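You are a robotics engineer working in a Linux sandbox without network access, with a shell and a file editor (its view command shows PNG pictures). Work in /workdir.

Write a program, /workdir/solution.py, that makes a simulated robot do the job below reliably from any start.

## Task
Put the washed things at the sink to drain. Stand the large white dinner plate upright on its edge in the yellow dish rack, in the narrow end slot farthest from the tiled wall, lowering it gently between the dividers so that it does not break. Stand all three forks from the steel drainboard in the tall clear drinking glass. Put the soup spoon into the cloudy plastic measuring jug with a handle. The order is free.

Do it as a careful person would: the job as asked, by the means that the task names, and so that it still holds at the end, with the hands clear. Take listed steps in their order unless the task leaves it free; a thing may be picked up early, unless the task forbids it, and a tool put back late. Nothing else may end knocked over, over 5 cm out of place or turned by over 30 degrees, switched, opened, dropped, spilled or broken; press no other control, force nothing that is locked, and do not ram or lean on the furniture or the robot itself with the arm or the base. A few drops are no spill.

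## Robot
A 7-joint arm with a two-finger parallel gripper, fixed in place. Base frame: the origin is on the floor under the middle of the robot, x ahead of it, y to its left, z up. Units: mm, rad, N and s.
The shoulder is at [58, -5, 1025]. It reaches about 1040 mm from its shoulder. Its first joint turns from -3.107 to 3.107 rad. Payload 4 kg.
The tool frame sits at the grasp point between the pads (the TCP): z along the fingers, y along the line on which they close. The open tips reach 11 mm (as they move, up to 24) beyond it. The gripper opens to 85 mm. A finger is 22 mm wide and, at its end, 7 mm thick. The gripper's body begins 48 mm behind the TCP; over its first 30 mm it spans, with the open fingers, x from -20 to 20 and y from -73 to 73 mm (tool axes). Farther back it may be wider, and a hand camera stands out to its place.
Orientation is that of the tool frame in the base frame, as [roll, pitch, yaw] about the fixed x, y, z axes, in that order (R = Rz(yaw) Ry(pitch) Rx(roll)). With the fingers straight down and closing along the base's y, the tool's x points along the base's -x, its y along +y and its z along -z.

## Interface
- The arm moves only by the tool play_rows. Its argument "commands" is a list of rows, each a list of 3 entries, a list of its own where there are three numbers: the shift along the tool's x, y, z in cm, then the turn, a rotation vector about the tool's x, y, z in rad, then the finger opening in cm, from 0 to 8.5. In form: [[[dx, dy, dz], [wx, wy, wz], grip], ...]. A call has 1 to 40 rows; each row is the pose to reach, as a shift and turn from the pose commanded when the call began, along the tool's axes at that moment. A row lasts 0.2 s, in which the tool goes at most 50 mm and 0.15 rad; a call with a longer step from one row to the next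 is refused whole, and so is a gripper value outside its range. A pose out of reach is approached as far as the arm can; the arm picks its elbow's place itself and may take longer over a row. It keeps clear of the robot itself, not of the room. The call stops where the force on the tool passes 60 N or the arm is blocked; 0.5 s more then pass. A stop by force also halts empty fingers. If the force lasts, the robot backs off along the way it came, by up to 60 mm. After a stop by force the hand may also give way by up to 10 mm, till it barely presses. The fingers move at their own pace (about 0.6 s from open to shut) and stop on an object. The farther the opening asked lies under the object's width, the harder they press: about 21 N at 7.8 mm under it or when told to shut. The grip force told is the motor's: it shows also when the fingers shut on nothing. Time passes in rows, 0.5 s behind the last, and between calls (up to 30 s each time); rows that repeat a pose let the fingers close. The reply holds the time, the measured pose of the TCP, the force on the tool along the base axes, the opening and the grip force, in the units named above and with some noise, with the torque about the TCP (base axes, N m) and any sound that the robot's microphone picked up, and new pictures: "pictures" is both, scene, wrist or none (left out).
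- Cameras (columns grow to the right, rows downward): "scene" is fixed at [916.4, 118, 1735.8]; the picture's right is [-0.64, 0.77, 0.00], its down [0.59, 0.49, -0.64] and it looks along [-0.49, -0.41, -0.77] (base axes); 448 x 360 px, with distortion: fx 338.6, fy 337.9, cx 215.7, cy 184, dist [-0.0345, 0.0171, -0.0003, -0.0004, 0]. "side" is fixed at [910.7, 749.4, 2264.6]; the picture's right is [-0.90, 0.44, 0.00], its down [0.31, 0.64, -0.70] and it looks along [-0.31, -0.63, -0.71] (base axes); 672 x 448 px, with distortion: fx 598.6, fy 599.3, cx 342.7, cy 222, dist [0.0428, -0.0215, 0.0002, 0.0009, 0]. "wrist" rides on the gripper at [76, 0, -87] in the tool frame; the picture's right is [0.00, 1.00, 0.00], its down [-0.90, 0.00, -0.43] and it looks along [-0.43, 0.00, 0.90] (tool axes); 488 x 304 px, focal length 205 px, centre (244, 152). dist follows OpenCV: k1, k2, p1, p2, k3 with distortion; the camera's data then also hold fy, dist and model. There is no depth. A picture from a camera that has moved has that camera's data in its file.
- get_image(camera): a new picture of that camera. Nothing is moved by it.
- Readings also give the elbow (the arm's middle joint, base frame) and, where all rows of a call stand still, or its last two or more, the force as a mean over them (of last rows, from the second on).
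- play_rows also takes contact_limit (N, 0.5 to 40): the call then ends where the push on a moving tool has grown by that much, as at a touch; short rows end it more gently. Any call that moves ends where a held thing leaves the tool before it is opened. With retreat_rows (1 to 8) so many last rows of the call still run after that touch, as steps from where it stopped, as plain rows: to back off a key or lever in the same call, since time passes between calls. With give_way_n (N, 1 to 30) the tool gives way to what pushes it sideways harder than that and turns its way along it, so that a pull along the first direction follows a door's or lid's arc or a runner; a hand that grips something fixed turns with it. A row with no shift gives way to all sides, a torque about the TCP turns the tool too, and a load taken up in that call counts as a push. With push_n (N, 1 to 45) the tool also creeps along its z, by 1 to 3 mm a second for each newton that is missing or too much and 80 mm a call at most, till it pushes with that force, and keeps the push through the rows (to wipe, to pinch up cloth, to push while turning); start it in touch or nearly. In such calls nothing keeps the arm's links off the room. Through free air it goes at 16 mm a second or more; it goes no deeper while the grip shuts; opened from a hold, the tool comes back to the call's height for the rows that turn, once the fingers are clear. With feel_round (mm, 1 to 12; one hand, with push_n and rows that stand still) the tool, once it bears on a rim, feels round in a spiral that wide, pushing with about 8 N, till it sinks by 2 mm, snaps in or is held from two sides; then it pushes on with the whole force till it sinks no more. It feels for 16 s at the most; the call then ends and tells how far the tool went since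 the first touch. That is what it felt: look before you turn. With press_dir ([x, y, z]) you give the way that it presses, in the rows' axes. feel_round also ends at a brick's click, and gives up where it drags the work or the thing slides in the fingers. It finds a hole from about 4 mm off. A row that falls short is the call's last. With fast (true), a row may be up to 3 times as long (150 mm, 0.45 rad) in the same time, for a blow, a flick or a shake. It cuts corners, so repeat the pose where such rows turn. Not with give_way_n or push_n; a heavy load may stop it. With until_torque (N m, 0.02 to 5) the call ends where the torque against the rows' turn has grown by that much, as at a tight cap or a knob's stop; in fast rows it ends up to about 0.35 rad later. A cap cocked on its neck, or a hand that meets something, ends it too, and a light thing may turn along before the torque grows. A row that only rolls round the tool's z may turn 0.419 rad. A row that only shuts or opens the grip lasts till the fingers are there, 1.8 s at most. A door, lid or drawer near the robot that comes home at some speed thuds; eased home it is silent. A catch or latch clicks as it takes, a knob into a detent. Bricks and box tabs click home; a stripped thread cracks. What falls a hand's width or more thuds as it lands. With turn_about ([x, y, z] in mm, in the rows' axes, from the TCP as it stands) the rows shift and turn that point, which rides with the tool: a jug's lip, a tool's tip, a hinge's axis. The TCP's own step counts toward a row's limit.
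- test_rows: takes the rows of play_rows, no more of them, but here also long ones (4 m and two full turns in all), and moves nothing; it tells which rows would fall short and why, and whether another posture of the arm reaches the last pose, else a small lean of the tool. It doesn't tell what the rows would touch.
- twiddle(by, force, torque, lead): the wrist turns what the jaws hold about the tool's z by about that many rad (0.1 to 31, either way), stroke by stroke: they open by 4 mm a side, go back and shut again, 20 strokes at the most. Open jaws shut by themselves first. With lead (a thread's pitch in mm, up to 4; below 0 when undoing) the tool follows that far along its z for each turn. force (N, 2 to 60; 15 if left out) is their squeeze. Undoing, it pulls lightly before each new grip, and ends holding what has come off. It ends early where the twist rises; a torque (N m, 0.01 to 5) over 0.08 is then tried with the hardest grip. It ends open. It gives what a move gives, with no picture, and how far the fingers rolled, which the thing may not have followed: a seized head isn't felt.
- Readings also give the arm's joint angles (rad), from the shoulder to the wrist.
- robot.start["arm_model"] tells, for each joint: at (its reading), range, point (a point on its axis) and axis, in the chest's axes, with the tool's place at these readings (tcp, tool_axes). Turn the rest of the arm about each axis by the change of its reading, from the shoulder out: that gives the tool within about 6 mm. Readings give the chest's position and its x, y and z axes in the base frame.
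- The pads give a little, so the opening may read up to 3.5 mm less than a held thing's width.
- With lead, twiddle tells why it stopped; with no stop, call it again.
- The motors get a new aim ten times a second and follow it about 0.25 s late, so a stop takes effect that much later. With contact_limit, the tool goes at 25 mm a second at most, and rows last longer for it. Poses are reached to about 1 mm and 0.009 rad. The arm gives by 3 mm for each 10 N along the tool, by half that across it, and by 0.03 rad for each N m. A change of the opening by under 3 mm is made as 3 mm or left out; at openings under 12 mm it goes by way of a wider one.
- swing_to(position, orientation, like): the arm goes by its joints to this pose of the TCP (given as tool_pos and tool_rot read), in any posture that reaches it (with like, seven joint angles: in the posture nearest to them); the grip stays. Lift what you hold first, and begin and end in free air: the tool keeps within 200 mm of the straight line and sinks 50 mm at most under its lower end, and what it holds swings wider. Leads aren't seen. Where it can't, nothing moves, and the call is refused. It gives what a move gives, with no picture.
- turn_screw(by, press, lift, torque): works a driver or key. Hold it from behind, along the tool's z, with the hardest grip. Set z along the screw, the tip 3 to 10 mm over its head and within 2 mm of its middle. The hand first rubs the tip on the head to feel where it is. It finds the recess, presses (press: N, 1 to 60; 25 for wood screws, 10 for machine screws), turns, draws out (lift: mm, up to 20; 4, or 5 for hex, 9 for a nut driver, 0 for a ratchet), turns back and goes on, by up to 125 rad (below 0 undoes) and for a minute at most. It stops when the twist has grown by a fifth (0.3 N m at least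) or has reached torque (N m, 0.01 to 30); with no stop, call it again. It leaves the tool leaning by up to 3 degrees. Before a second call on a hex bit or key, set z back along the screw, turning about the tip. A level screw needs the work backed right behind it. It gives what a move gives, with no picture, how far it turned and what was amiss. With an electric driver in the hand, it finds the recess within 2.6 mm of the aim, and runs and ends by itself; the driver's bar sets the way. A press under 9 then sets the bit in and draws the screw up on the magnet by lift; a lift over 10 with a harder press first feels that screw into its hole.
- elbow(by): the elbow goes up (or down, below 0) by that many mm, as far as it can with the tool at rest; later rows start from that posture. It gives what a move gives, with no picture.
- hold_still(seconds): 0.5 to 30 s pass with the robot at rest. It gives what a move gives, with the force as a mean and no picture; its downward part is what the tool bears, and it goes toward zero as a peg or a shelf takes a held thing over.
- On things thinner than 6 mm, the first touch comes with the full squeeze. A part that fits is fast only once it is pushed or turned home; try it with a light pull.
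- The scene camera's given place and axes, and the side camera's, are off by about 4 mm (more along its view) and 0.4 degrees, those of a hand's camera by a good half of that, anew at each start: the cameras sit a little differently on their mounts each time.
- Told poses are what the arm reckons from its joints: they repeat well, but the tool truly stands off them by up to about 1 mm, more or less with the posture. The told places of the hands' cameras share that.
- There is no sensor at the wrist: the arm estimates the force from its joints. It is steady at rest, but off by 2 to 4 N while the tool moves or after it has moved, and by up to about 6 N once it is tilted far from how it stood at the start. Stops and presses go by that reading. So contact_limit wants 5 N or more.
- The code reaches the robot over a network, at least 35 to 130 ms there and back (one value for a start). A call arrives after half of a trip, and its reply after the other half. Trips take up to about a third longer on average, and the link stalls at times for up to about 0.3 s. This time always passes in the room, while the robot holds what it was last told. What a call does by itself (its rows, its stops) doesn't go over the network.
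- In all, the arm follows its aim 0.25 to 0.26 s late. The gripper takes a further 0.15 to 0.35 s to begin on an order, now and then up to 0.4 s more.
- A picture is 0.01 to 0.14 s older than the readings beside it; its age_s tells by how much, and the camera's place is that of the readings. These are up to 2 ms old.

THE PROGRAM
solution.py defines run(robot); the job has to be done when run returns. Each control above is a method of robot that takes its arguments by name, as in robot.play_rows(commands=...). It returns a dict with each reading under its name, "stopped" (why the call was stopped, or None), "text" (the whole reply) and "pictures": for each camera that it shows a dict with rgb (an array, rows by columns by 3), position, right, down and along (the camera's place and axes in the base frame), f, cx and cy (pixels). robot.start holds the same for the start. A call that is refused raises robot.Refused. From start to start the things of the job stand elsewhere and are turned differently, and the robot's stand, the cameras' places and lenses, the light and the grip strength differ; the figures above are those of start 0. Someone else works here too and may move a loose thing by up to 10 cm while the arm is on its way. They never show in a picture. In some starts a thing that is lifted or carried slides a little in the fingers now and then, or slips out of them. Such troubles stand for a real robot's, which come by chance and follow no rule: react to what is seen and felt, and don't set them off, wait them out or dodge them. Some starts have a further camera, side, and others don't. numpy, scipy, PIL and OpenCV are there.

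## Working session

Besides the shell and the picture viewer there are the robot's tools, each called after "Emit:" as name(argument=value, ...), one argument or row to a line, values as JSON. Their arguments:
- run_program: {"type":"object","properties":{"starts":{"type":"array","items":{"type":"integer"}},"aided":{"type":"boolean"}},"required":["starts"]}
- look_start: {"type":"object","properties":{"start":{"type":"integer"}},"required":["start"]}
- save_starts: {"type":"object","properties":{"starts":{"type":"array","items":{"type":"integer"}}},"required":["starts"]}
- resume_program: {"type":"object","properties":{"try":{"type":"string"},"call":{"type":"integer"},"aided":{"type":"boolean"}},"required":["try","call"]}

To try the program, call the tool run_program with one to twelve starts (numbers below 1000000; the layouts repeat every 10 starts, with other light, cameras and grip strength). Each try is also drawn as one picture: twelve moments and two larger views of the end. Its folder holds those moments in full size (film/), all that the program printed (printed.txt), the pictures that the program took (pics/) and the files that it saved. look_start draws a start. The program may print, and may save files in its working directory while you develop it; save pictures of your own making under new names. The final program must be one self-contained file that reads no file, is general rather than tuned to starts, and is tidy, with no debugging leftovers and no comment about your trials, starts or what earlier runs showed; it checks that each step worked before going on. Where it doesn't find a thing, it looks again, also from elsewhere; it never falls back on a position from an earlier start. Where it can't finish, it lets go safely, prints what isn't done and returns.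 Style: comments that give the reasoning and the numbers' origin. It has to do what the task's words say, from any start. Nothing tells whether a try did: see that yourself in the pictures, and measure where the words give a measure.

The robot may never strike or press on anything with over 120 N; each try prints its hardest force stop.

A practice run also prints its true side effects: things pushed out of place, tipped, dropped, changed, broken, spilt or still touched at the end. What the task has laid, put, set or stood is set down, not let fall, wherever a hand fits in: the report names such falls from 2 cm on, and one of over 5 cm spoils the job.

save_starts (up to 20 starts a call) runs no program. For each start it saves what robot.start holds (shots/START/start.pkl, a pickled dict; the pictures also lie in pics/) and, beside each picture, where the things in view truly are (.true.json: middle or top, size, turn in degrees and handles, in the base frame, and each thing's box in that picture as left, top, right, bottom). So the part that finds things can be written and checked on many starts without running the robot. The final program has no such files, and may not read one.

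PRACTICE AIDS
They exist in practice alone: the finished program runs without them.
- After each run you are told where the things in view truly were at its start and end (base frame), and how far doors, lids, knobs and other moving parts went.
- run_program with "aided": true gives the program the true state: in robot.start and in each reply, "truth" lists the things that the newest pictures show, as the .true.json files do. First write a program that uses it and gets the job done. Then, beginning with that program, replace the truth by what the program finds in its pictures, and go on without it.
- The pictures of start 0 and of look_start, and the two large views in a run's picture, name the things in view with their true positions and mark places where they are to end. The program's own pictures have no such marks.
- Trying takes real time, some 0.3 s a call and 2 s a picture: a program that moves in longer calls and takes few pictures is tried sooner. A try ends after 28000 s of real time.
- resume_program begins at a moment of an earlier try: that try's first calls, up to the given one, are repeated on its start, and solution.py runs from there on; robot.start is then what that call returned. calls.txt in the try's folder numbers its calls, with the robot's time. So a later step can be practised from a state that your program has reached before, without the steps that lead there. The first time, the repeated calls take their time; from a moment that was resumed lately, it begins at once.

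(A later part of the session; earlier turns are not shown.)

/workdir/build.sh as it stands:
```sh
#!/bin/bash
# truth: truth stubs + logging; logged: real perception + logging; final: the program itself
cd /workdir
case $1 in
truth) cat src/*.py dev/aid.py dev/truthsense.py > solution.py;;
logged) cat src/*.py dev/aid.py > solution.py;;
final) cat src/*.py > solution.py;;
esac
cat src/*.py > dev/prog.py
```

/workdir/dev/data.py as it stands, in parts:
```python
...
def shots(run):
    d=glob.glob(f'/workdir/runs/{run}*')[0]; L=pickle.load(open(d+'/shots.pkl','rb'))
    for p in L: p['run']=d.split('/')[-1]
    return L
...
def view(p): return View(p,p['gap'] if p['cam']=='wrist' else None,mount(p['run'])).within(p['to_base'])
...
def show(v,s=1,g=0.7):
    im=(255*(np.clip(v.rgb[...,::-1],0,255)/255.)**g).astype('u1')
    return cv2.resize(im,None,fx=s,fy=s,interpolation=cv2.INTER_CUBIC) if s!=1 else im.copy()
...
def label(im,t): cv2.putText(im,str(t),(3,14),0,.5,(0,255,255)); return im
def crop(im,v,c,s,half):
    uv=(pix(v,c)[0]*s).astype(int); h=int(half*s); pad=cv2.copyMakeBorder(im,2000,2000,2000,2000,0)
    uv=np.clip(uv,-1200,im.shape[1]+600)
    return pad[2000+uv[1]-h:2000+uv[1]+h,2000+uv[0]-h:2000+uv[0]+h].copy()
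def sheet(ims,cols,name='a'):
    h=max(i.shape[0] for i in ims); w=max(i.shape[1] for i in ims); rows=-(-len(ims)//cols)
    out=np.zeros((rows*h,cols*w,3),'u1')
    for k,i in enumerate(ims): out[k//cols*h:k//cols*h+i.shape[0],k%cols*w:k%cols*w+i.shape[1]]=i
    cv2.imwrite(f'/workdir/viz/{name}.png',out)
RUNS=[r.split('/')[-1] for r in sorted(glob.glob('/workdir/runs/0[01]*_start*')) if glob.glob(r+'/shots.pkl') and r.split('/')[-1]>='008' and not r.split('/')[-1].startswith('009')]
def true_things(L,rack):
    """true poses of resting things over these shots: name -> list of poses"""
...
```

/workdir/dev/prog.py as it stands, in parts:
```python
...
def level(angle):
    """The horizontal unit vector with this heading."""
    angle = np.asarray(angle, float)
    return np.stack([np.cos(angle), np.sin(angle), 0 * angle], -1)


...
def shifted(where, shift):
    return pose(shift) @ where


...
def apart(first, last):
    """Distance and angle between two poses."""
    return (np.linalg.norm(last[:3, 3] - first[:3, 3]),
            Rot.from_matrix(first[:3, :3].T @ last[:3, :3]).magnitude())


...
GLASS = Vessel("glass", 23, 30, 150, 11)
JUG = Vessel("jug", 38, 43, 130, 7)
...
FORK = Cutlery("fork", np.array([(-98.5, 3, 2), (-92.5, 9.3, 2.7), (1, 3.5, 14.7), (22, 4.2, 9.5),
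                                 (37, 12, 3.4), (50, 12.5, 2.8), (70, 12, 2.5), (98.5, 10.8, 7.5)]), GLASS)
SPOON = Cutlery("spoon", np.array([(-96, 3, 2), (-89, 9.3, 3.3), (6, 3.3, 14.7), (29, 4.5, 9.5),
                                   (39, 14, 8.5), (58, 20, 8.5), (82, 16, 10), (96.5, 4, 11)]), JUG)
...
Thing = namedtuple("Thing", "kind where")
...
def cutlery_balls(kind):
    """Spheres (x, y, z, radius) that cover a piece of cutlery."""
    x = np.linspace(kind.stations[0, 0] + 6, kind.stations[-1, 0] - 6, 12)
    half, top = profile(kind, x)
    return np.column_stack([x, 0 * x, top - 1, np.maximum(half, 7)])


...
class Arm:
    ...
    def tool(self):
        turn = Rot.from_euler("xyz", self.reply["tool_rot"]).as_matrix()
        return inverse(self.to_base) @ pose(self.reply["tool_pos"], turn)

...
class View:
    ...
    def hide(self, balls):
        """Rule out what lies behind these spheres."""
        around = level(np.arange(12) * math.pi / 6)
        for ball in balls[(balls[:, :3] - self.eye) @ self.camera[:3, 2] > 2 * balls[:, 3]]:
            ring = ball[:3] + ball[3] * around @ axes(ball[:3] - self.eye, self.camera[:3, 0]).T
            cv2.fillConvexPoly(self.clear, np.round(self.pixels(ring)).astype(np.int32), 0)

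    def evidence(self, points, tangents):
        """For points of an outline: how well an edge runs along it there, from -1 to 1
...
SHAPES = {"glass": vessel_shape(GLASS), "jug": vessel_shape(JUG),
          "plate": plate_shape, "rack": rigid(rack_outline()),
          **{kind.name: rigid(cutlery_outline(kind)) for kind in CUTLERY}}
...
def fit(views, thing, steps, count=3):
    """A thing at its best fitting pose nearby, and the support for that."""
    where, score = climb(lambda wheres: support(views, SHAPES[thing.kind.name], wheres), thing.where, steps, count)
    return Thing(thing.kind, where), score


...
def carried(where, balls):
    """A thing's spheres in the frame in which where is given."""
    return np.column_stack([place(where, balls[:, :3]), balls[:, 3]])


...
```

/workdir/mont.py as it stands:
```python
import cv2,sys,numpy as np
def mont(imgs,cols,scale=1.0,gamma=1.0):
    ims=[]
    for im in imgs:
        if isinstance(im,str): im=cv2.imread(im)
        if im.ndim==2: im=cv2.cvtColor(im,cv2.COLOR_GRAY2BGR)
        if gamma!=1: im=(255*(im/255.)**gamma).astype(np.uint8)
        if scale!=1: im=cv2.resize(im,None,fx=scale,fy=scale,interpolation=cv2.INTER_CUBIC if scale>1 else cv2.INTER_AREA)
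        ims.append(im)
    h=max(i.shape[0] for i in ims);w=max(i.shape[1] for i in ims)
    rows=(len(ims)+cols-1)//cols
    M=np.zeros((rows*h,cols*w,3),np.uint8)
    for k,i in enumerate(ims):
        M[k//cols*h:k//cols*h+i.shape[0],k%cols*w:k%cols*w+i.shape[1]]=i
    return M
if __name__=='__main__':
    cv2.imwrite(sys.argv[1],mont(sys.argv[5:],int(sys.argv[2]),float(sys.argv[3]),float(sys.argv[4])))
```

```bash
cd /workdir && cat src/80_job.py; cat dev/aid.py dev/data.py
```

```text
# --------------------------------------------------------------------------
# The job
# --------------------------------------------------------------------------

# Places of the hand camera for a survey and the spots that it looks at. From about
# 380 mm it takes in most of the board, and a fork's neck is still four pixels wide.
STATIONS = [((150, -190, 400), (90, -60, 100)), ((330, -230, 370), (390, -110, 0)),
            ((520, -190, 370), (510, -80, 0)), ((510, 10, 370), (500, 120, 0)),
            ((310, 10, 370), (370, 120, 0))]

Pick = namedtuple("Pick", "piece grip way posture cost")


class Job:
    def __init__(self, robot):
        self.arm = Arm(robot, first_rack(robot.start))
        self.planner = self.arm.planner
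        self.random = np.random.default_rng(1)
        self.pieces, self.vessels, self.plate = [], {}, None
        self.stowed = {GLASS: 0, JUG: 0}
        self.leaning = {}       # the heading toward which the handles lean in each vessel
        self.held = None        # the thing in the fingers, placed in the tool's frame
        self.board = 0.0        # the height at which the pads last felt the board
        self.back = []          # the poses through which the hand gets back into free air
        self.failures = 0
        self.racked = False

    # ---- knowing where things are

    def mark(self):
        """Enter the loose things among the planner's obstacles."""
        obstacles = self.planner.obstacles = fittings()
        for vessel, where in self.vessels.items():
            obstacles[vessel.name] = [drum(where, vessel.mouth + 4, 0, vessel.height)]
            if vessel is JUG:
                obstacles[vessel.name].append(drum(where @ pose(72 * X), 30, 0, vessel.height))
            if self.stowed[vessel]:
                obstacles["handles in " + vessel.name] = [
                    drum(where, vessel.mouth + 25, vessel.height, vessel.height + 50)]
        for piece in self.pieces:
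            ends = place(piece.where, [(-88, 0, 2), (20, 0, 5), (48, 0, 0), (80, 0, 0)])
            obstacles[id(piece)] = [rod(*ends[:2], 10), rod(*ends[2:], piece.kind.stations[:, 1].max())]
        if self.plate is not None:
            obstacles["plate"] = [drum(self.plate, PLATE_RADIUS, -PLATE_DEPTH, 0)]

    def survey(self, spread=0):
        """Find everything anew; spread (mm) shifts the camera's places at random."""
        arm = self.arm
        arm.grip(85)
        views = []
        stations = STATIONS if arm.tool[0, 3] < 350 else STATIONS[::-1]
        for eye, spot in stations:
            shifts = np.vstack([np.zeros(3), self.random.uniform(-70, 70, (7, 3))]).repeat(12, 0)
            eyes = eye + shifts + spread * self.random.uniform(-1, 1, 3) * (1, 1, 0.3)
            tools = gazes(eyes, np.array(spot), np.tile(np.arange(12) * math.pi / 6, 8))
            if arm.reach(tools[:, None], np.linalg.norm(shifts, axis=1) / 40) is not None:
                views.append(arm.look())
        if not views:
            raise Trouble("the arm finds no place to look from")
        if not self.vessels:
            arm.reframe(arm.to_base @ fit_rack(views))
            views = [View(view.picture, arm.to_base, view.gap) for view in views]
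        for vessel in (GLASS, JUG):
            where = find_vessel(vessel, views, self.vessels.get(vessel))
            if where is not None:
                self.vessels[vessel] = where
        self.pieces = find_pieces(views, self.vessels)
        if not self.racked:
            self.plate = find_plate(views)
        self.mark()

    def peer(self, spot, onward=None):
        """Go and look down on a spot, past what the hand holds."""
        count = 300
        angles = self.random.uniform(0, 2 * math.pi, (2, count))
        far, up = self.random.uniform(60, 200, count), self.random.uniform(290, 460, count)
        eyes = spot * (1, 1, 0) + far[:, None] * level(angles[0]) + up[:, None] * Z
        sides = (0.4, -0.4) if self.held else (0,)
        tools = np.concatenate([gazes(eyes, spot, angles[1], aside) for aside in sides])
        costs = np.tile(np.linalg.norm(eyes - spot, axis=1) / 100, len(sides))
        if not self.carry(tools[:, None], costs, onward):
            raise Trouble("the arm finds no place to look from")
        return self.arm.look()

    def carry(self, ways, costs, onward=None):
        """Swing to the handiest way; a held piece stays over the board if it can."""
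        rules = [None]
        if self.held:
            rules.insert(0, lambda tools: over_board((tools @ self.held.where)[..., :3, 3]))
        self.back = []
        for rule in rules:
            number = self.arm.reach(ways, costs, rule, onward)
            self.check_grip()
            if number is not None:
                self.way = ways[number]
                return True
        return False

    # ---- holding

    def hold(self, thing):
        self.held = thing
        self.arm.load = np.zeros((0, 4)) if thing is None else carried(
            thing.where, plate_balls() if thing.kind is PLATE else cutlery_balls(thing.kind))

    def check_grip(self):
        """Nothing here is thinner than 2.4 mm, so shut fingers have lost their load."""
        if self.held and self.arm.gap < 1:
            name = self.held.kind.name
            self.hold(None)
            raise Trouble(f"the {name} has slipped out of the fingers")

    def check_seat(self, view=None):
        """See how the held thing sits in the fingers. Returns how far it has slid."""
        self.check_grip()
        seen = refit_held(view or self.arm.look(), self.held)
        if seen is None:
            raise Trouble(f"the {self.held.kind.name} does not sit in the fingers as it should")
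        before = self.arm.load
        self.hold(seen)
        return np.linalg.norm(self.arm.load - before, axis=1).max()

    def move(self, *goals, **options):
        """A straight move that has to arrive."""
        arrived = self.arm.line(*goals, **options)
        self.check_grip()
        if not arrived:
            raise Trouble(f"a move ended early ({self.arm.reply['stopped'] or 'out of reach'})")

    def feel_board(self, tool):
        """Lower the pads until they touch the board, then ease off by a millimetre."""
        arm = self.arm
        self.move(shifted(tool, (self.board + 5) * Z), contact_limit=8)
        if arm.line(shifted(tool, (self.board - 6) * Z), step=1, contact_limit=5):
            raise Trouble("the fingers do not find the board")
        height = arm.tool[2, 3] - tool[2, 3]
        if height > self.board + 4:
            raise Trouble("the fingers have landed on something")
        self.board = height
        self.move(shifted(tool, (height + 1) * Z))

    # ---- cutlery

    def free_descents(self, wheres, grips, kind, skip):
        """The descents to grips on pieces at wheres that are free for the hand and for
        the piece. Returns the numbers of their grips, and the ways."""
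        planner = self.planner
        ways = descents(wheres @ np.array([grip.tool for grip in grips]))
        numbers = np.arange(len(ways)) % len(grips)
        free = []
        for way, grip in zip(ways, (grips[k] for k in numbers)):
            balls, load = hand_balls(grip.opening), carried(inverse(grip.tool), cutlery_balls(kind))
            if planner.hand_room(way, balls[PAD_BALLS:], skip).min() > 4:
                pads, piece = (planner.hand_room(way, part, skip + ("counter",)) for part in (balls[:PAD_BALLS], load))
                free.append(pads.min() > 2 and piece.min() > min(5, piece[-1] - 1)
                            and planner.swing_room(way[0], np.vstack([balls, load])) > 8)
            else:
                free.append(False)
        return numbers[free], ways[free]

    def picks(self, piece, grips):
        """The possible picks of a piece with these grips, the handiest first."""
        numbers, ways = self.free_descents(piece.where, grips, piece.kind, (id(piece),))
        way, q, cost = self.planner.postures(ways, hand_balls(30))
        cost = (cost + [grips[numbers[k]].cost for k in way] + 0.5 * travel(self.arm.joints, q[:, 0])
                + np.linalg.norm(ways[way, 0, :2, 3] - ways[way, -1, :2, 3], axis=1) / 300)
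        return [Pick(piece, grips[numbers[way[k]]], ways[way[k]], q[k, 0], cost[k]) for k in np.argsort(cost)]

    def insertions(self, thing):
        """Ways of the tool that put a held piece into its vessel, and their costs.
        Each ends with the hand's way back."""
        vessel = thing.kind.vessel
        centre, inside = self.vessels[vessel][:3, 3] * (1, 1, 0), self.stowed[vessel]
        headings = self.leaning[vessel] + np.radians(np.arange(-45, 46, 15)) if inside else np.radians(np.arange(0, 360, 15))
        balls = hand_balls(30)
        ways, costs = [], []
        for heading in headings:
            # A later piece comes to stand on the heads of those before it.
            for lift in 2 + 4 * inside + np.arange(0, 13, 4):
                way = insertion(thing.kind, centre, heading, lift) @ inverse(thing.where)
                way = np.concatenate([way, [shifted(way[-1], 70 * Z - 50 * level(heading))]])
                if (self.planner.hand_room(way, balls, ("handles in " + vessel.name,)).min() > 1
                        and self.planner.hand_room(way, balls, ("handles in " + vessel.name, vessel.name)).min() > 12):
                    ways.append(way)
                    costs.append(lift / 8 + (3 * abs(heading - self.leaning[vessel]) if inside else 0))
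                    break
        return np.reshape(ways, (-1, 5, 4, 4)), np.array(costs)

    def onward(self, kind):
        """The stowing grips with which this kind can be brought into its vessel, each with
        the postures for that and their costs."""
        found = []
        for grip in stowing_grips(kind) if kind.vessel in self.vessels else ():
            ways, costs = self.insertions(Thing(kind, inverse(grip.tool)))
            way, q, cost = self.planner.postures(ways, hand_balls(30))
            if len(way):
                found.append((grip, q[:, 0], cost + costs[way]))
        return found

    def next_pick(self):
        """The handiest pick from which a piece can go straight into its vessel. Failing
        that, the handiest for moving one to a better place. Also which of the two it is."""
        direct, tight = [], []
        for kind in (FORK, SPOON):
            pieces = [piece for piece in self.pieces if piece.kind is kind]
            for grip, q, cost in self.onward(kind) if pieces else ():
                tight += [piece for piece in pieces if not any(piece is other for other in tight)]
                direct += [pick._replace(cost=pick.cost + (cost + travel(pick.posture, q)).min())
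                           for piece in pieces for pick in self.picks(piece, [grip])]
        picks = direct or [pick for piece in tight for pick in self.picks(piece, shifting_grips(piece.kind))]
        if not picks:
            raise Trouble("the hand cannot get at the cutlery that is left")
        # After a failure, chance has a say, so that the same pick is not tried over and over.
        return min(picks, key=lambda pick: pick.cost + min(self.failures, 3) * self.random.random()), bool(direct)

    def take(self, pick):
        """Pick a piece off the board, looking at it anew at every stage of the way down."""
        arm, piece, grip = self.arm, pick.piece, pick.grip
        name = piece.kind.name
        arm.grip(grip.opening)
        if not arm.swing(pick.posture):
            raise Trouble(f"the arm finds no way to the {name}")
        self.back = pick.way[[-2, 0]]
        offsets = pick.way[:, :3, 3] - pick.way[-1, :3, 3]
        for stage in range(3):
            seen = refit_lying(arm.look(), piece)
            if seen is None or apart(seen.where, pick.piece.where)[0] > 12:
                raise Trouble(f"the {name} is no longer where it was")
            piece, tool = seen, seen.where @ grip.tool
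            if stage == 0:
                self.move(shifted(tool, offsets[-2]), contact_limit=8)
            elif stage == 1:
                self.feel_board(tool)
        lying = shifted(piece.where, self.board * Z)
        if abs((inverse(arm.tool) @ lying @ grip.tool)[1, 3]) > 4:
            raise Trouble(f"the {name} does not lie between the fingers")
        arm.grip(0)
        if abs(arm.gap - grip.width) > 3.5:
            raise Trouble(f"the fingers have shut to {arm.gap:.0f} mm, which is not the {name}'s width")
        # Closing has drawn the piece into the plane between the pads.
        seat = grip.tool.copy()
        seat[[0, 2], 3] = (inverse(lying) @ arm.tool)[[0, 2], 3]
        self.hold(Thing(piece.kind, inverse(seat)))
        self.pieces = [other for other in self.pieces if other is not pick.piece]
        self.mark()
        self.move(*(shifted(tool, offset) for offset in offsets[[-2, 0]]), step=12)

    def stow(self):
        """Stand the held piece in its vessel."""
        arm, kind = self.arm, self.held.kind
        vessel = kind.vessel
        ways, costs = self.insertions(self.held)
        way, q, cost = self.planner.postures(ways, hand_balls(30))
        if not len(way):
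            raise Trouble(f"the arm cannot bring the {kind.name} into the {vessel.name}")
        onward = q[np.argmin(cost + costs[way] + travel(arm.joints, q[:, 0])), 0]
        view = self.peer(self.vessels[vessel][:3, 3] + 0.7 * vessel.height * Z, onward)
        where = find_vessel(vessel, [view], self.vessels[vessel])
        if where is None:
            raise Trouble(f"the {vessel.name} is not to be seen")
        self.vessels[vessel] = where
        self.mark()
        self.check_seat(view)
        seat = self.held.where
        if not self.carry(*self.insertions(self.held)):
            raise Trouble(f"the arm cannot bring the {kind.name} into the {vessel.name}")
        way = self.way
        self.check_seat()
        way = way @ seat @ inverse(self.held.where)
        self.back = way[2::-1]
        self.move(way[0], way[1], step=10)
        arm.look()
        self.move(way[2], contact_limit=6)
        arm.look()
        self.move(shifted(way[3], 20 * Z), contact_limit=6)
        arm.line(way[3], step=1.5, contact_limit=5)
        arm.look()
        self.leaning[vessel] = math.atan2(way[3][1, 2], way[3][0, 2])
        arm.grip(30)
        self.hold(None)
        self.stowed[vessel] += 1
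        self.back = [way[4], shifted(way[4], 50 * Z)]
        self.move(way[4], step=10)
        arm.look()
        self.move(shifted(way[4], 50 * Z))
        self.mark()

    def lay_down(self):
        """Lay the held piece on a free part of the board where it is easy to take again."""
        arm, kind = self.arm, self.held.kind
        tool, opening = inverse(self.held.where), arm.gap + 10
        corners = [(x, y, finger_tip(opening)) for x in (-11, 11) for y in (-opening / 2 - 7, opening / 2 + 7)]
        grip = Grip(shifted(tool, max(0, -place(tool, corners)[:, 2].min()) * Z), opening, arm.gap, 0)
        wanted = [found[0] for found in self.onward(kind)][:3]
        count = 150
        spots = self.random.uniform((300, -200, 0), (600, 200, 0), (count, 3))
        wheres = pose(spots, turns(Z, self.random.uniform(0, 2 * math.pi, count)))
        room = self.planner.hand_room(wheres, cutlery_balls(kind), ("counter",))
        inside = over_board(place(wheres, [100 * X, -100 * X])).all(-1)
        wheres, room = wheres[(room > 20) & inside], room[(room > 20) & inside]
        options = []
        for where, free in zip(wheres, room):
            again = wanted and self.picks(Thing(kind, where), wanted)
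            for way in self.free_descents(where, [grip], kind, ())[1]:
                options.append((way, (again[0].cost if again else 20) + max(70 - free, 0) / 25, where))
        if not options:
            raise Trouble(f"there is no place for the {kind.name}")
        ways, costs, wheres = (np.array(column) for column in zip(*options))
        if not self.carry(ways, costs):
            raise Trouble(f"the arm cannot lay the {kind.name} down")
        way = self.way
        self.back = way[[-2, 0]]
        self.move(way[-2], shifted(way[-1], (self.board + 8) * Z), contact_limit=8)
        arm.line(shifted(way[-1], (self.board + 1.5) * Z), step=1, contact_limit=5)
        self.pieces.append(Thing(kind, way[-1] @ inverse(grip.tool)))
        arm.grip(grip.opening)
        self.hold(None)
        self.move(way[-2], way[0])
        self.mark()

    # ---- the plate

    def plate_ways(self):
        """Ways of the tool from beside the plate's rim to over the slot, and their costs."""
        flat = pose(self.plate[:3, 3], axes(self.plate[:3, 2], X))
        ways, costs = [], []
        # Held steeper than the rim slopes, the lower finger's linkage can clear the hoops.
        for azimuth, steeper in itertools.product(range(0, 360, 9), (6, 10, 14)):
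            cost = steeper / 8 + abs(azimuth % 36 - 18) / 9
            azimuth, pitch = math.radians(azimuth), RIM_SLOPE + math.radians(steeper)
            grip = shifted(flat @ plate_grip(azimuth, pitch), 3 * Z)
            back = grip @ pose(-42 * Z)
            inward = np.concatenate([[shifted(back, 110 * Z), back], between(back, grip, 3), [shifted(grip, 55 * Z)]])
            if self.planner.hand_room(inward, hand_balls(PLATE_OPENING), ("plate",)).min() < 3:
                continue
            load = carried(inverse(plate_grip(azimuth, RIM_SLOPE)), plate_balls())
            heading = azimuth - math.pi
            for x, y in ((90, -170), (40, -180), (40, -110)):
                stages = np.array([(heading, pitch, *grip[:2, 3]), (heading, math.pi / 2, x, y),
                                   (-math.pi / 2, math.pi / 2, x, y),
                                   (-math.pi / 2, math.pi / 2 + RIM_SLOPE, 0, SLOT_BACK - 25)])
                steps = np.concatenate([np.linspace(a, b, 7)[1:] for a, b in zip(stages, stages[1:])])
                turning = np.array([hanging(*step, load) for step in steps])
                if self.planner.hand_room(turning, np.vstack([hand_balls(5), load]), ("plate",)).min() > 15:
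                    down = shifted(turning[-1], -(RACK_TOP + 25 - RACK_FLOOR) * Z)
                    ways.append(np.concatenate([inward[[0, 1, 4, 5]], turning, [down]]))
                    costs.append(cost)
        return np.reshape(ways, (-1, 23, 4, 4)), np.array(costs)

    def rack_plate(self):
        arm = self.arm
        arm.grip(PLATE_OPENING)
        if not self.carry(*self.plate_ways()):
            raise Trouble("the arm finds no way to take the plate")
        way, planned = self.way, self.plate
        self.back = way[1::-1]
        arm.look()
        self.move(way[1], contact_limit=8)
        arm.look()
        self.move(way[2], step=3, contact_limit=8)
        arm.look()
        arm.grip(0)
        if not 2 < arm.gap < 9:
            raise Trouble("the fingers have not closed on the plate's rim")
        inward = way[2][:3, 2]
        self.hold(Thing(PLATE, inverse(plate_grip(math.atan2(-inward[1], -inward[0]), RIM_SLOPE))))
        self.plate = None
        self.mark()
        self.move(shifted(way[2], 15 * Z), step=3, rest=0)
        self.move(way[3], step=8)
        self.check_seat()
        self.move(*way[4:-1], step=15)
        self.check_seat()
        # Upright, with its foot 4 mm in front of the hoop behind the slot: it will lean
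        # back on that hoop by a few degrees only.
        goal = arm.aim @ self.held.where
        turn = Rot.align_vectors([-Y], [goal[:3, 2]])[0].as_matrix() @ goal[:3, :3]
        goal = pose((0, SLOT_BACK - 6 - PLATE_DEPTH, RACK_FLOOR + PLATE_RADIUS), turn) @ inverse(self.held.where)
        self.move(shifted(goal, (RACK_TOP + 15 - RACK_FLOOR) * Z), step=8, rest=3)
        arm.look()
        self.move(shifted(goal, 12 * Z), contact_limit=8, rest=3)
        hanging_force = arm.force[2]
        for depth in range(10, -20, -2):
            self.move(shifted(goal, depth * Z), step=1, rest=3)
            if arm.force[2] > hanging_force + 3:
                break
        else:
            raise Trouble("the plate does not reach the rack's floor")
        arm.look()
        self.plate = arm.tool @ self.held.where
        for opening in (12, 24, 50):
            arm.grip(opening)
        self.hold(None)
        self.racked = True
        self.move(arm.aim @ pose(-70 * Z), step=10)
        self.mark()
        arm.look()
        arm.grip(85)
        self.peer(self.plate[:3, 3])

    # ---- the whole

    def withdraw(self):
        """After a trouble, get the hand back into free air the way it came."""
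        arm = self.arm
        if self.held is None and arm.opening == 0:
            arm.grip(arm.gap + 14)
        for goal in self.back:
            if goal[2, 3] > arm.aim[2, 3] + 2:
                arm.line(goal, contact_limit=15)
        self.back = []

    def work(self):
        self.survey()
        for _ in range(12):
            try:
                if self.held:
                    self.lay_down()
                    self.survey(40)
                if not self.pieces:
                    break
                pick, direct = self.next_pick()
                self.take(pick)
                if direct:
                    self.check_seat()
                    self.stow()
                else:
                    self.lay_down()
                self.failures = 0
            except Trouble as trouble:
                print(f"Trying again, because {trouble}.")
                self.failures += 1
                self.withdraw()
                if not self.held:
                    self.survey(40)
        self.survey(40)
        self.rack_plate()


def run(robot):
    Job(robot).work()

import pickle
def rack_truth(T):
    slot=[t for t in T if 'slot' in t['name']][0]
    R=turns(Z,math.radians(slot['yaw'])); c=np.array(slot['top'],float)+155.6*R[:,1]; c[2]=850
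    return pose(c,R)
SHOTS=[]; RACK=[None]; JOB=[None]; SEEN={}
def truths(T,rack,name):
    out=[]
    for t in T or ():
        if name in t['name'] and 'centre' in t:
            c=place(inverse(rack),[t['centre']])[0]; yaw=math.radians(t.get('yaw',0))-math.atan2(rack[1,0],rack[0,0])
            out.append((c,yaw,t))
    return out
def logged(robot):
    import sys,time
    class L:
        start=robot.start; Refused=robot.Refused; last=robot.start; calls=0
        def __getattr__(s,k):
            f=getattr(robot,k)
            def g(**kw):
                L.calls+=1
                fr=sys._getframe(1); names=[]
                while fr is not None:
                    if 'self' in fr.f_locals and isinstance(fr.f_locals['self'],Job) and fr.f_code.co_name not in ('work','move','carry'): names.append(f'{fr.f_code.co_name}')
                    fr=fr.f_back
                tag='/'.join(names[::-1])
                try: r=f(**kw)
                except robot.Refused as e:
                    print(f'  [{L.calls}] {tag} REFUSED',e,np.round(L.last['joint angles'],2),np.round(kw.get('like',0),2)); raise
                job=JOB[0]
                if k=='get_image':
                    p=dict(r['pictures'][kw['camera']])
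                    p.update(truth=r.get('truth'),cam=kw['camera'],gap=L.last['finger_gap'],call=L.calls,tool_pos=L.last['tool_pos'],tool_rot=L.last['tool_rot'],tag=tag)
                    if job: p.update(to_base=job.arm.to_base,held=job.held and (job.held.kind.name,job.held.where),stowed={v.name:n for v,n in job.stowed.items()},
                                     vessels={v.name:w for v,w in job.vessels.items()},pieces=[(x.kind.name,x.where) for x in job.pieces],plate=job.plate)
                    SHOTS.append(p); r['pictures'][kw['camera']]['truth']=r.get('truth')
                    line=f'  [{L.calls}] t{L.last["time"]:.0f} {tag} gap {L.last["finger_gap"]}'
                    if job and r.get('truth'):
                        tool=RACK[0]; tool=inverse(RACK[0])@job.arm.to_base@job.arm.tool
                        line+=f' at {tool[:3,3].round()}'
                        if job.held:
                            mid=place(job.held.where,[(0,0,-14 if job.held.kind is PLATE else 7.4)])[0]
                            own=[(place(inverse(tool),[c])[0],t) for c,yaw,t in truths(r['truth'],RACK[0],job.held.kind.name)]
                            if own:
                                o,t=min(own,key=lambda a:np.linalg.norm(a[0]-mid)); line+=f' held {job.held.kind.name} true-believed {(o-mid).round(1)} tilt {t["tilt"]} foot {t["foot_top_z"][0]-850}'
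                        now={}
                        for n in ('fork','spoon','glass','jug','plate'):
                            for c,yaw,t in truths(r['truth'],RACK[0],n):
                                if job.held and n==job.held.kind.name and np.linalg.norm(c-tool[:3,3])<130 and (n=='plate' or np.linalg.norm(place(inverse(tool),[c])[0]-mid)<25): continue
                                if not any(np.linalg.norm(c-o)<2.5 for o in SEEN.get(n,[])):
                                    SEEN.setdefault(n,[]).append(c); line+=f'\n        NEW {n} {c.round()} yaw {round((math.degrees(yaw)+180)%360-180)} tilt {t["tilt"]} z {np.array(t["foot_top_z"])-850}'
                    print(line)
                elif 'tool_pos' in r:
                    L.last=r
                    if r['stopped']: print(f'  [{L.calls}] t{r["time"]:.0f} {tag} STOP {r["stopped"][:70]} F {r["contact_force"]} z {r["tool_pos"][2]-850:.1f} gap {r["finger_gap"]}')
                    if 'sound' in r['text'] or 'heard' in r['text']: print(f'  [{L.calls}] {tag} SOUND',[l for l in r['text'].split('\n') if 'sound' in l or 'heard' in l])
                return r
            return g
    return L()
def run(robot):
    import time,traceback
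    np.set_printoptions(suppress=True,linewidth=200)
    robot=logged(robot)
    if robot.start.get('truth'): RACK[0]=rack_truth(robot.start['truth'])
    t0=time.process_time()
    try:
        JOB[0]=Job(robot); JOB[0].work()
    except Exception: print(traceback.format_exc())
    finally:
        print('END t',robot.last['time'],'calls',robot.calls,'cpu',round(time.process_time()-t0))
        pickle.dump(SHOTS,open('shots.pkl','wb'))
import pickle,sys,glob,math,cv2,numpy as np
sys.path.insert(0,'/workdir'); sys.path.insert(0,'/workdir/dev')
from mont import mont
import importlib,prog as S
from prog import *
np.set_printoptions(suppress=True,linewidth=200)
def rack_truth(T):
    slot=[t for t in T if 'slot' in t['name']][0]
    R=turns(Z,math.radians(slot['yaw'])); c=np.array(slot['top'],float)+155.6*R[:,1]; c[2]=850
    return pose(c,R)
def truths(T,rack,name):
    out=[]
    for t in T or ():
        if name in t['name'] and 'centre' in t:
            c=place(inverse(rack),[t['centre']])[0]; yaw=math.radians(t.get('yaw',0))-math.atan2(rack[1,0],rack[0,0])
            out.append((c,yaw,t))
    return out
import functools
@functools.lru_cache(4)
def shots(run):
    d=glob.glob(f'/workdir/runs/{run}*')[0]; L=pickle.load(open(d+'/shots.pkl','rb'))
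    for p in L: p['run']=d.split('/')[-1]
    return L
MOUNT={}
def mount(run):
    if run not in MOUNT:
        L=[p for p in shots(run) if p['tag']=='survey'][:5]; MOUNT[run]=find_mount([View(p) for p in L])
    return MOUNT[run]
def view(p): return View(p,p['gap'] if p['cam']=='wrist' else None,mount(p['run'])).within(p['to_base'])
def pix(v,P):
    own=(np.asarray(P,float)-v.eye)@v.camera[:3,:3]
    return own[...,:2]/own[...,2:]*v.focal+v.centre,own[...,2]
def show(v,s=1,g=0.7):
    im=(255*(np.clip(v.rgb[...,::-1],0,255)/255.)**g).astype('u1')
    return cv2.resize(im,None,fx=s,fy=s,interpolation=cv2.INTER_CUBIC) if s!=1 else im.copy()
def draw(im,v,P,s,col=(0,0,255),dots=False):
    uv,z=pix(v,P); uv=(uv+.5)*s-.5
    for k in range(len(P)-(not dots)):
        if dots:
            if z[k]>10 and abs(uv[k]).max()<5000: cv2.circle(im,tuple((uv[k]*16).astype(int).tolist()),16,col,-1,cv2.LINE_AA,4)
        elif z[k]>10 and z[k+1]>10 and abs(uv[k:k+2]).max()<5000: cv2.line(im,tuple((uv[k]*16).astype(int).tolist()),tuple((uv[k+1]*16).astype(int).tolist()),col,1,cv2.LINE_AA,4)
    return im
def ring(c,r,z,n=48): return np.asarray(c)*(1,1,0)+r*level(np.linspace(0,2*math.pi,n+1))+z*Z
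def label(im,t): cv2.putText(im,str(t),(3,14),0,.5,(0,255,255)); return im
def crop(im,v,c,s,half):
    uv=(pix(v,c)[0]*s).astype(int); h=int(half*s); pad=cv2.copyMakeBorder(im,2000,2000,2000,2000,0)
    uv=np.clip(uv,-1200,im.shape[1]+600)
    return pad[2000+uv[1]-h:2000+uv[1]+h,2000+uv[0]-h:2000+uv[0]+h].copy()
def sheet(ims,cols,name='a'):
    h=max(i.shape[0] for i in ims); w=max(i.shape[1] for i in ims); rows=-(-len(ims)//cols)
    out=np.zeros((rows*h,cols*w,3),'u1')
    for k,i in enumerate(ims): out[k//cols*h:k//cols*h+i.shape[0],k%cols*w:k%cols*w+i.shape[1]]=i
    cv2.imwrite(f'/workdir/viz/{name}.png',out)
RUNS=[r.split('/')[-1] for r in sorted(glob.glob('/workdir/runs/0[01]*_start*')) if glob.glob(r+'/shots.pkl') and r.split('/')[-1]>='008' and not r.split('/')[-1].startswith('009')]
def true_things(L,rack):
    """true poses of resting things over these shots: name -> list of poses"""
    out={}
    for p in L:
        for n in ('fork','spoon','glass','jug','plate'):
            for c,yaw,t in truths(p['truth'],rack,n):
                if n in('fork','spoon'):
                    if c[2]>20: continue
                    w=pose(c*(1,1,0),turns(Z,yaw))
                elif n=='glass': w=pose(c*(1,1,0))
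                elif n=='jug': w=pose(c*(1,1,0)+27.5*level(yaw),turns(Z,yaw+math.pi))
                else:
                    R=turns(Y,-math.radians(t['tilt'])); w=pose(c+14*R[:,2],R)
                if all(apart(w,o)[0]>3 for o in out.get(n,[])): out.setdefault(n,[]).append(w)
    return out
def surveys(r):
    L=shots(r); out=[]; cur=[]
    for p in L:
        if p['tag']=='survey':
            cur.append(p)
            if len(cur)==5: out.append(cur); cur=[]
        else: cur=[]
    return out
```

```bash
cd /workdir && cat dev/fake.py dev/off.py dev/truthsense.py t.py layouts.py; python layouts.py 2>/dev/null | head -80
```

```text
"""A kinematic stand-in for the robot, to catch plain errors offline."""
import sys,pickle,copy,numpy as np,math
sys.path.insert(0,'/workdir')
import solution as S
from layouts import truth
from scipy.spatial.transform import Rotation as Rot
class Fake:
    class Refused(Exception): pass
    def __init__(s,n):
        s.start=pickle.load(open(f'/workdir/shots/{n}/start.pkl','rb')); s.T=copy.deepcopy(truth(n)); s.start['truth']=s.T
        s.chain=S.Chain(s.start,np.eye(4)); s.q=np.array(s.start['joint angles']); s.tool=S.pose(s.start['tool_pos'],Rot.from_euler('xyz',s.start['tool_rot']).as_matrix())
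        s.gap=85; s.t=0; s.held=None; s.F=0
    def reply(s,stop=None):
        if s.held:
            t,rel=s.held; w=s.tool@rel; t['centre']=w[:3,3].tolist(); t['yaw']=math.degrees(math.atan2(w[1,0],w[0,0]))
        return {'time':s.t,'tool_pos':s.tool[:3,3].tolist(),'tool_rot':Rot.from_matrix(s.tool[:3,:3]).as_euler('xyz').tolist(),'joint angles':s.q.tolist(),'finger_gap':s.gap,'contact_force':[0,0,s.F],'stopped':stop,'text':'','grip_force':0}
    def play_rows(s,commands,**o):
        first=s.tool; stop=None
        for d,w,g in commands:
            s.tool=first@S.pose(np.array(d)*10,Rot.from_rotvec(w).as_matrix()); s.t+=.2
            low=S.place(s.tool,[(a*11,b*(s.gap/2+7),S.finger_tip(s.gap)) for a in(1,-1) for b in (1,-1)])[:,2].min()
            if low<850 and 'contact_limit' in o: stop='touch'; break
        q,sp=s.chain.solve(s.tool,s.q[2],np.sign(s.q[5])); assert sp>0,(q,sp); s.q=q
        if g==0 and not s.held:
            t=min((t for t in s.T if any(k in t['name'] for k in('fork','spoon','plate'))),key=lambda t:np.linalg.norm(t['centre']-s.tool[:3,3]) if 'plate' not in t['name'] else abs(np.linalg.norm(t['centre']-s.tool[:3,3])-114)*3+30)
            rel=S.inverse(s.tool)@S.pose(t['centre'],S.turns(S.Z,math.radians(t['yaw']))); s.held=(t,rel)
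            s.gap=5 if 'plate' in t['name'] else 2*S.profile(S.FORK,S.inverse(rel)[0,3])[0]
        elif g>0: s.held=None; s.gap=g*10
        s.F=5 if s.held and 'plate' in s.held[0]['name'] and s.tool[2,3]<1095 else 0
        return s.reply(stop)
    def swing_to(s,position,orientation,like):
        s.t+=np.abs(s.q-like).max()/.33; s.q=np.array(like); s.tool=S.pose(position,Rot.from_euler('xyz',orientation).as_matrix()); return s.reply()
    def get_image(s,camera):
        p=dict(s.start['pictures']['wrist']); c=s.tool@S.CAMERA; p.update(position=c[:3,3],right=c[:3,0],down=c[:3,1],along=c[:3,2])
        return {'pictures':{camera:p},'truth':copy.deepcopy(s.T)}
if __name__=='__main__':
    import os; os.chdir('/workdir'); f=Fake(int(sys.argv[1])); os.chdir('/tmp'); S.run(f)
import sys; sys.path.insert(0,'/workdir/dev')
from fake import *
from solution import *
np.set_printoptions(suppress=True,linewidth=200,precision=2)
import io,contextlib
def job(n):
    f=Fake(n); S.RACK[0]=rack_truth(f.T)
    with contextlib.redirect_stdout(io.StringIO()):
        j=Job(logged(f)); j.survey()
    return j

def first_rack(start): return rack_truth(start['truth'])
def _T(view,name): return truths(view.picture['truth'],RACK[0],name)
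def fit_rack(views): return np.eye(4)
def true_vessel(vessel,c,yaw): return pose(c*(1,1,0)+(27.5*level(yaw) if vessel is JUG else 0),turns(Z,yaw+math.pi))
def find_vessel(vessel,views,near=None):
    for v in views[::-1]:
        for c,yaw,t in _T(v,vessel.name): return true_vessel(vessel,c,yaw)
def find_pieces(views,vessels):
    out=[]
    for v in views[::-1]:
        for kind in (FORK,SPOON):
            for c,yaw,t in _T(v,kind.name):
                if c[2]<20 and c[2]>-5 and all(np.linalg.norm(c[:2]-o.where[:2,3])>6 for o in out): out.append(Thing(kind,pose(c*(1,1,0),turns(Z,yaw))))
    return out
def find_plate(views):
    for v in views[::-1]:
        for c,yaw,t in _T(v,'plate'):
            R=turns(Y,-math.radians(t['tilt'])); return pose(c+14*R[:,2],R)
def refit_lying(view,piece):
    for p in find_pieces([view],{}):
        if apart(p.where,piece.where)[0]<15: return p
def refit_held(view,thing):
    tool=view.camera@inverse(CAMERA)
    return thing
import sys,time; sys.path.insert(0,'dev')
from data import *
for r in RUNS:
    L=shots(r); w=true_things(L[:5],L[0]['to_base'])['plate'][0]
    V=[view(p) for p in L[:5]]; t=time.time(); got,s=find_plate(V); t=time.time()-t
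    e=lambda a:(f"{(a[:3,3]-w[:3,3]).round(1)} {np.degrees(a[:2,2]-w[:2,2]).round(1)}")
    line=f'{r} {s:.2f} {e(got.where)} {t:.0f}s'
    for p in [p for p in L if p['tag']=='rack_plate' and not p['held']][:2]:
        v=view(p); g2,s2=fit([v],got,(1.5,1.5,1.5,.01,.01,0),5); line+=f' | {s2:.2f} {e(g2.where)}'
    print(line)
    for p in [p for p in L if p['held'] and p['held'][0]=='plate']:
        v=view(p); c,yaw,tt=truths(p['truth'],p['to_base'],'plate')[0]; t=time.time()
        g,s=refit_held(v,Thing(PLATE,p['held'][1])); a=v.tool@g.where; b=v.tool@p['held'][1]
        print('     held',p['call'],round(s,2),'err',(place(a,[-14*Z])[0]-c).round(1),'nominal',(place(b,[-14*Z])[0]-c).round(1),'tilt',round(math.degrees(math.acos(a[2,2])),1),round(math.degrees(math.acos(b[2,2])),1),'true',tt['tilt'],round(time.time()-t,1))
import pickle,json,numpy as np
U=np.array([-1,-1])/2**.5; V=np.array([1,-1])/2**.5
def truth(s):
    seen={}
    for c in ('side','scene','wrist'):
        try: t=json.load(open(f'shots/{s}/pics/000_{c}.true.json'))
        except FileNotFoundError: continue
        for th in t['things']:
            seen[(th['name'],tuple(th.get('centre',th.get('top'))))]=th
    return list(seen.values())
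if __name__=='__main__':
  for s in range(10):
    T=truth(s)
    slot=[t for t in T if 'slot' in t['name']][0]
    c=np.array(slot['top'][:2])+155.6*V
    f=lambda p:(round((np.array(p[:2])-c)@U),round((np.array(p[:2])-c)@V))
    print(s,'rack',c.round(),'shoulder',f([60,0]),' | '.join(f"{t['name'].split()[-1]} {f(t['centre'])} {round((t.get('yaw',-135)+135+180)%360-180)}" for t in sorted(T,key=lambda t:t['name']) if 'centre' in t and t['name']!='dish rack'))
    for t in T:
        if 'pivot' in t: print('     ',t['name'],'pivot',f(t['pivot']),t['pivot'][2],'handle',f(t['handles'][0]),t['handles'][0][2])
0 rack [ 690. -226.] shoulder (286, -605) plate (108, -28) 0 | fork (552, 32) -85 | fork (608, -65) -87 | fork (470, -130) -177 | jug (402, 155) 70 | spoon (474, -192) 0 | glass (356, -23) -120
1 rack [ 620. -226.] shoulder (236, -556) plate (109, -28) 0 | fork (511, 117) -83 | fork (371, 18) -39 | fork (609, -54) 101 | jug (329, 237) -156 | spoon (431, -158) 15 | lever (-125, 169) 0 | glass (288, -123) 4
      spray gun lever pivot (-139, 180) 1209.0 handle (-120, 165) 1284.0
2 rack [ 655. -190.] shoulder (286, -555) plate (110, -28) 0 | fork (420, 161) 56 | fork (467, -100) 176 | fork (612, -96) 87 | casing (955, -110) 0 | jug (284, 260) -91 | spoon (475, -192) 0 | glass (294, -163) -103
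3 rack [ 584. -190.] shoulder (236, -505) plate (109, -27) 0 | fork (593, 71) 58 | fork (477, -62) 0 | fork (386, -129) 1 | jug (334, 3) -180 | spoon (480, -216) 8 | glass (308, -218) 98
4 rack [ 690. -155.] shoulder (336, -555) plate (108, -28) 0 | fork (584, 68) 30 | fork (421, 23) -103 | fork (569, -158) 12 | jug (317, 212) -10 | spoon (353, -223) 176 | glass (316, -69) -38
5 rack [ 620. -226.] shoulder (236, -556) plate (109, -28) 0 | fork (477, 2) 0 | fork (477, -63) 0 | fork (634, -139) -71 | jug (557, 112) -153 | spoon (474, -193) 0 | glass (325, -86) -25
6 rack [ 690. -155.] shoulder (336, -555) plate (108, -28) 0 | hood (954, -87) 0 | fork (554, 12) -1 | fork (477, -62) 0 | fork (477, -127) 0 | casing (954, -110) 0 | jug (416, 133) -168 | spoon (474, -193) 0 | glass (308, -200) 129
      dishwasher hood pivot (948, 291) 1375.0 handle (899, -392) 968.0
7 rack [ 655. -191.] shoulder (286, -556) plate (109, -28) 0 | fork (536, 83) 69 | fork (338, 16) -149 | fork (477, -129) 0 | jug (345, 174) -18 | spoon (474, -193) 0 | glass (322, -108) 143
8 rack [ 655. -191.] shoulder (286, -556) plate (109, -28) 0 | fork (584, 146) -142 | fork (342, -22) 178 | fork (431, -81) -171 | jug (384, 193) -69 | spoon (474, -193) 0 | glass (317, -202) -58
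9 rack [ 655. -191.] shoulder (286, -556) plate (109, -28) 0 | hood (954, -87) 0 | fork (618, 182) 100 | fork (375, 131) 144 | fork (511, -129) 9 | casing (954, -111) 0 | jug (484, -14) 179 | spoon (474, -193) 0 | glass (310, -94) 101
      dishwasher hood pivot (948, 290) 1375.0 handle (898, -393) 968.0
```

View /workdir/start0/pics/000_side.png

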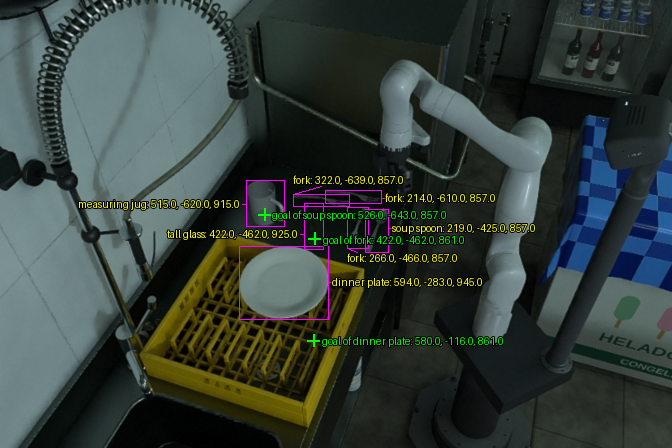

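```bash
cd /workdir && ./build.sh truth && cat > t.py <<'EOF'
import sys,time; sys.path.insert(0,'dev')
from data import *
rows={}
for r in RUNS:
    L=shots(r); k=0; stage=0
    for p in L:
        if not p['tag'].startswith('stow'): continue
        if p['tag']=='stow/peer': stage=0; name='glass' if p['held'][0]=='fork' else 'jug'
        else: stage+=1
        T=true_things([p],p['to_base']).get(name)
        if not T: continue
        w=T[0]; v=view(p); ves=GLASS if name=='glass' else JUG
        if p['held']: v.hide(carried(v.tool@p['held'][1],cutlery_balls(FORK if name=='glass' else SPOON)))
        g,s=fit([v],Thing(ves,w),(1.5,1.5,0,0,0,0),5)
        seen=v.evidence(*SHAPES[name](w,v.eye))[1].mean()
        rng=np.random.default_rng(0)
        false=[fit([v],Thing(ves,shifted(w,level(a)*rng.uniform(30,100))),(1.5,1.5,0,0,0,0),5)[1] for a in rng.uniform(0,6.28,6)]
        off=v.eye-w[:3,3]-75*Z
        rows.setdefault((name,stage),[]).append((s,max(false),seen,apart(g.where,w)[0] if name=='glass' else np.linalg.norm(g.where[:3,3]-w[:3,3]),math.degrees(math.atan2(np.hypot(*off[:2]),off[2])),p['stowed'][name]))
for k,R in sorted(rows.items()):
    R=np.array(R); print(k,len(R),'true',np.percentile(R[:,0],[0,10,50,100]).round(2),'false',np.percentile(R[:,1],[50,90,100]).round(2),'seen',np.percentile(R[:,2],[0,50]).round(2),'err',np.percentile(R[:,3],[50,90,100]).round(1),'slant',np.percentile(R[:,4],[0,50,100]).round())
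print(np.array(sorted(rows['glass',0],key=lambda a:a[4])).round(2))
EOF
python t.py
```

```text
('glass', 0) 28 true [0.14 0.2  0.3  0.47] false [0.13 0.21 0.28] seen [1. 1.] err [2.2 3.2 4.1] slant [13. 18. 36.]
('glass', 1) 28 true [0. 0. 0. 0.] false [0.   0.07 0.11] seen [0. 0.] err [8.9 8.9 8.9] slant [21. 22. 25.]
('glass', 2) 28 true [0.   0.   0.21 0.29] false [0.05 0.11 0.13] seen [0.   0.15] err [1.9 8.9 8.9] slant [25. 26. 32.]
('glass', 3) 28 true [0.16 0.18 0.27 0.42] false [0.13 0.16 0.28] seen [0.43 0.61] err [2.2 4.2 4.6] slant [33. 34. 47.]
('glass', 4) 28 true [0.07 0.16 0.32 0.4 ] false [0.13 0.19 0.21] seen [0.6  0.81] err [1.3 3.2 4.2] slant [41. 44. 65.]
('glass', 5) 28 true [0.12 0.18 0.27 0.34] false [0.13 0.17 0.22] seen [0.55 0.96] err [1.9 5.  6.2] slant [39. 41. 53.]
('jug', 0) 12 true [0.22 0.38 0.42 0.53] false [0.15 0.19 0.2 ] seen [0.79 1.  ] err [2.4 4.8 5. ] slant [ 6. 23. 30.]
('jug', 1) 12 true [0.   0.   0.   0.35] false [0.   0.09 0.13] seen [0. 0.] err [8.9 8.9 8.9] slant [15. 21. 29.]
('jug', 2) 12 true [0.   0.   0.24 0.46] false [0.1  0.15 0.19] seen [0.   0.11] err [6.4 8.9 8.9] slant [21. 27. 38.]
('jug', 3) 11 true [0.29 0.31 0.34 0.42] false [0.12 0.17 0.19] seen [0.33 0.55] err [2.4 4.2 4.7] slant [28. 33. 48.]
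('jug', 4) 11 true [0.29 0.34 0.38 0.42] false [0.14 0.23 0.24] seen [0.65 0.77] err [2.2 3.2 3.8] slant [35. 41. 63.]
('jug', 5) 11 true [0.35 0.36 0.4  0.49] false [0.15 0.19 0.2 ] seen [0.61 0.95] err [2.9 3.9 4.4] slant [35. 39. 53.]
[[ 0.32  0.24  1.    1.31 12.82  0.  ]
 [ 0.28  0.08  1.    1.49 12.98  0.  ]
 [ 0.24  0.23  1.    2.12 13.76  0.  ]
 [ 0.28  0.04  1.    0.65 13.81  1.  ]
 [ 0.28  0.12  1.    1.59 14.67  1.  ]
 [ 0.4   0.17  1.    3.05 15.58  0.  ]
 [ 0.37  0.07  1.    2.33 16.03  2.  ]
 [ 0.35  0.13  1.    2.78 16.07  0.  ]
 [ 0.41  0.1   1.    2.65 16.11  0.  ]
 [ 0.3   0.18  1.    4.13 16.16  2.  ]
 [ 0.47  0.09  1.    2.11 16.52  0.  ]
 [ 0.31  0.11  1.    3.19 17.47  1.  ]
 [ 0.28  0.28  1.    3.36 17.5   1.  ]
 [ 0.32  0.08  1.    2.82 17.8   0.  ]
 [ 0.21  0.14  1.    2.4  18.3   2.  ]
 [ 0.14  0.11  1.    1.19 19.41  2.  ]
 [ 0.14  0.09  1.    1.95 19.98  1.  ]
 [ 0.28  0.06  1.    3.27 20.01  0.  ]
 [ 0.31  0.14  1.    2.33 20.56  1.  ]
 [ 0.28  0.11  1.    1.74 21.53  2.  ]
 [ 0.24  0.13  1.    0.53 21.58  1.  ]
 [ 0.38  0.21  1.    1.48 21.88  0.  ]
 [ 0.19  0.14  1.    2.19 23.29  0.  ]
 [ 0.43  0.12  1.    2.31 25.22  0.  ]
 [ 0.27  0.19  1.    3.05 25.38  0.  ]
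 [ 0.34  0.14  1.    0.9  27.88  1.  ]
 [ 0.41  0.2   1.    0.86 31.12  1.  ]
 [ 0.35  0.2   1.    2.63 35.86  1.  ]]
```

```bash
cd /workdir && cat > t.py <<'EOF'
import sys,time; sys.path.insert(0,'dev')
from data import *
ims=[]
for r in RUNS:
    L=shots(r)
    for p in L:
        if p['tag']=='stow/peer' and p['held'][0]=='fork':
            T=true_things([p],p['to_base']).get('glass')
            if not T: continue
            w=T[0]; v=view(p)
            g,s=fit([v],Thing(GLASS,w),(1.5,1.5,0,0,0,0),5)
            ims.append(label(crop(show(v,3,.6),v,w[:3,3]+90*Z,3,50),f'{r[-2:]} {s:.2f}'))
sheet(ims[:20],5)
EOF
python t.py
```

```text
(no output)
```

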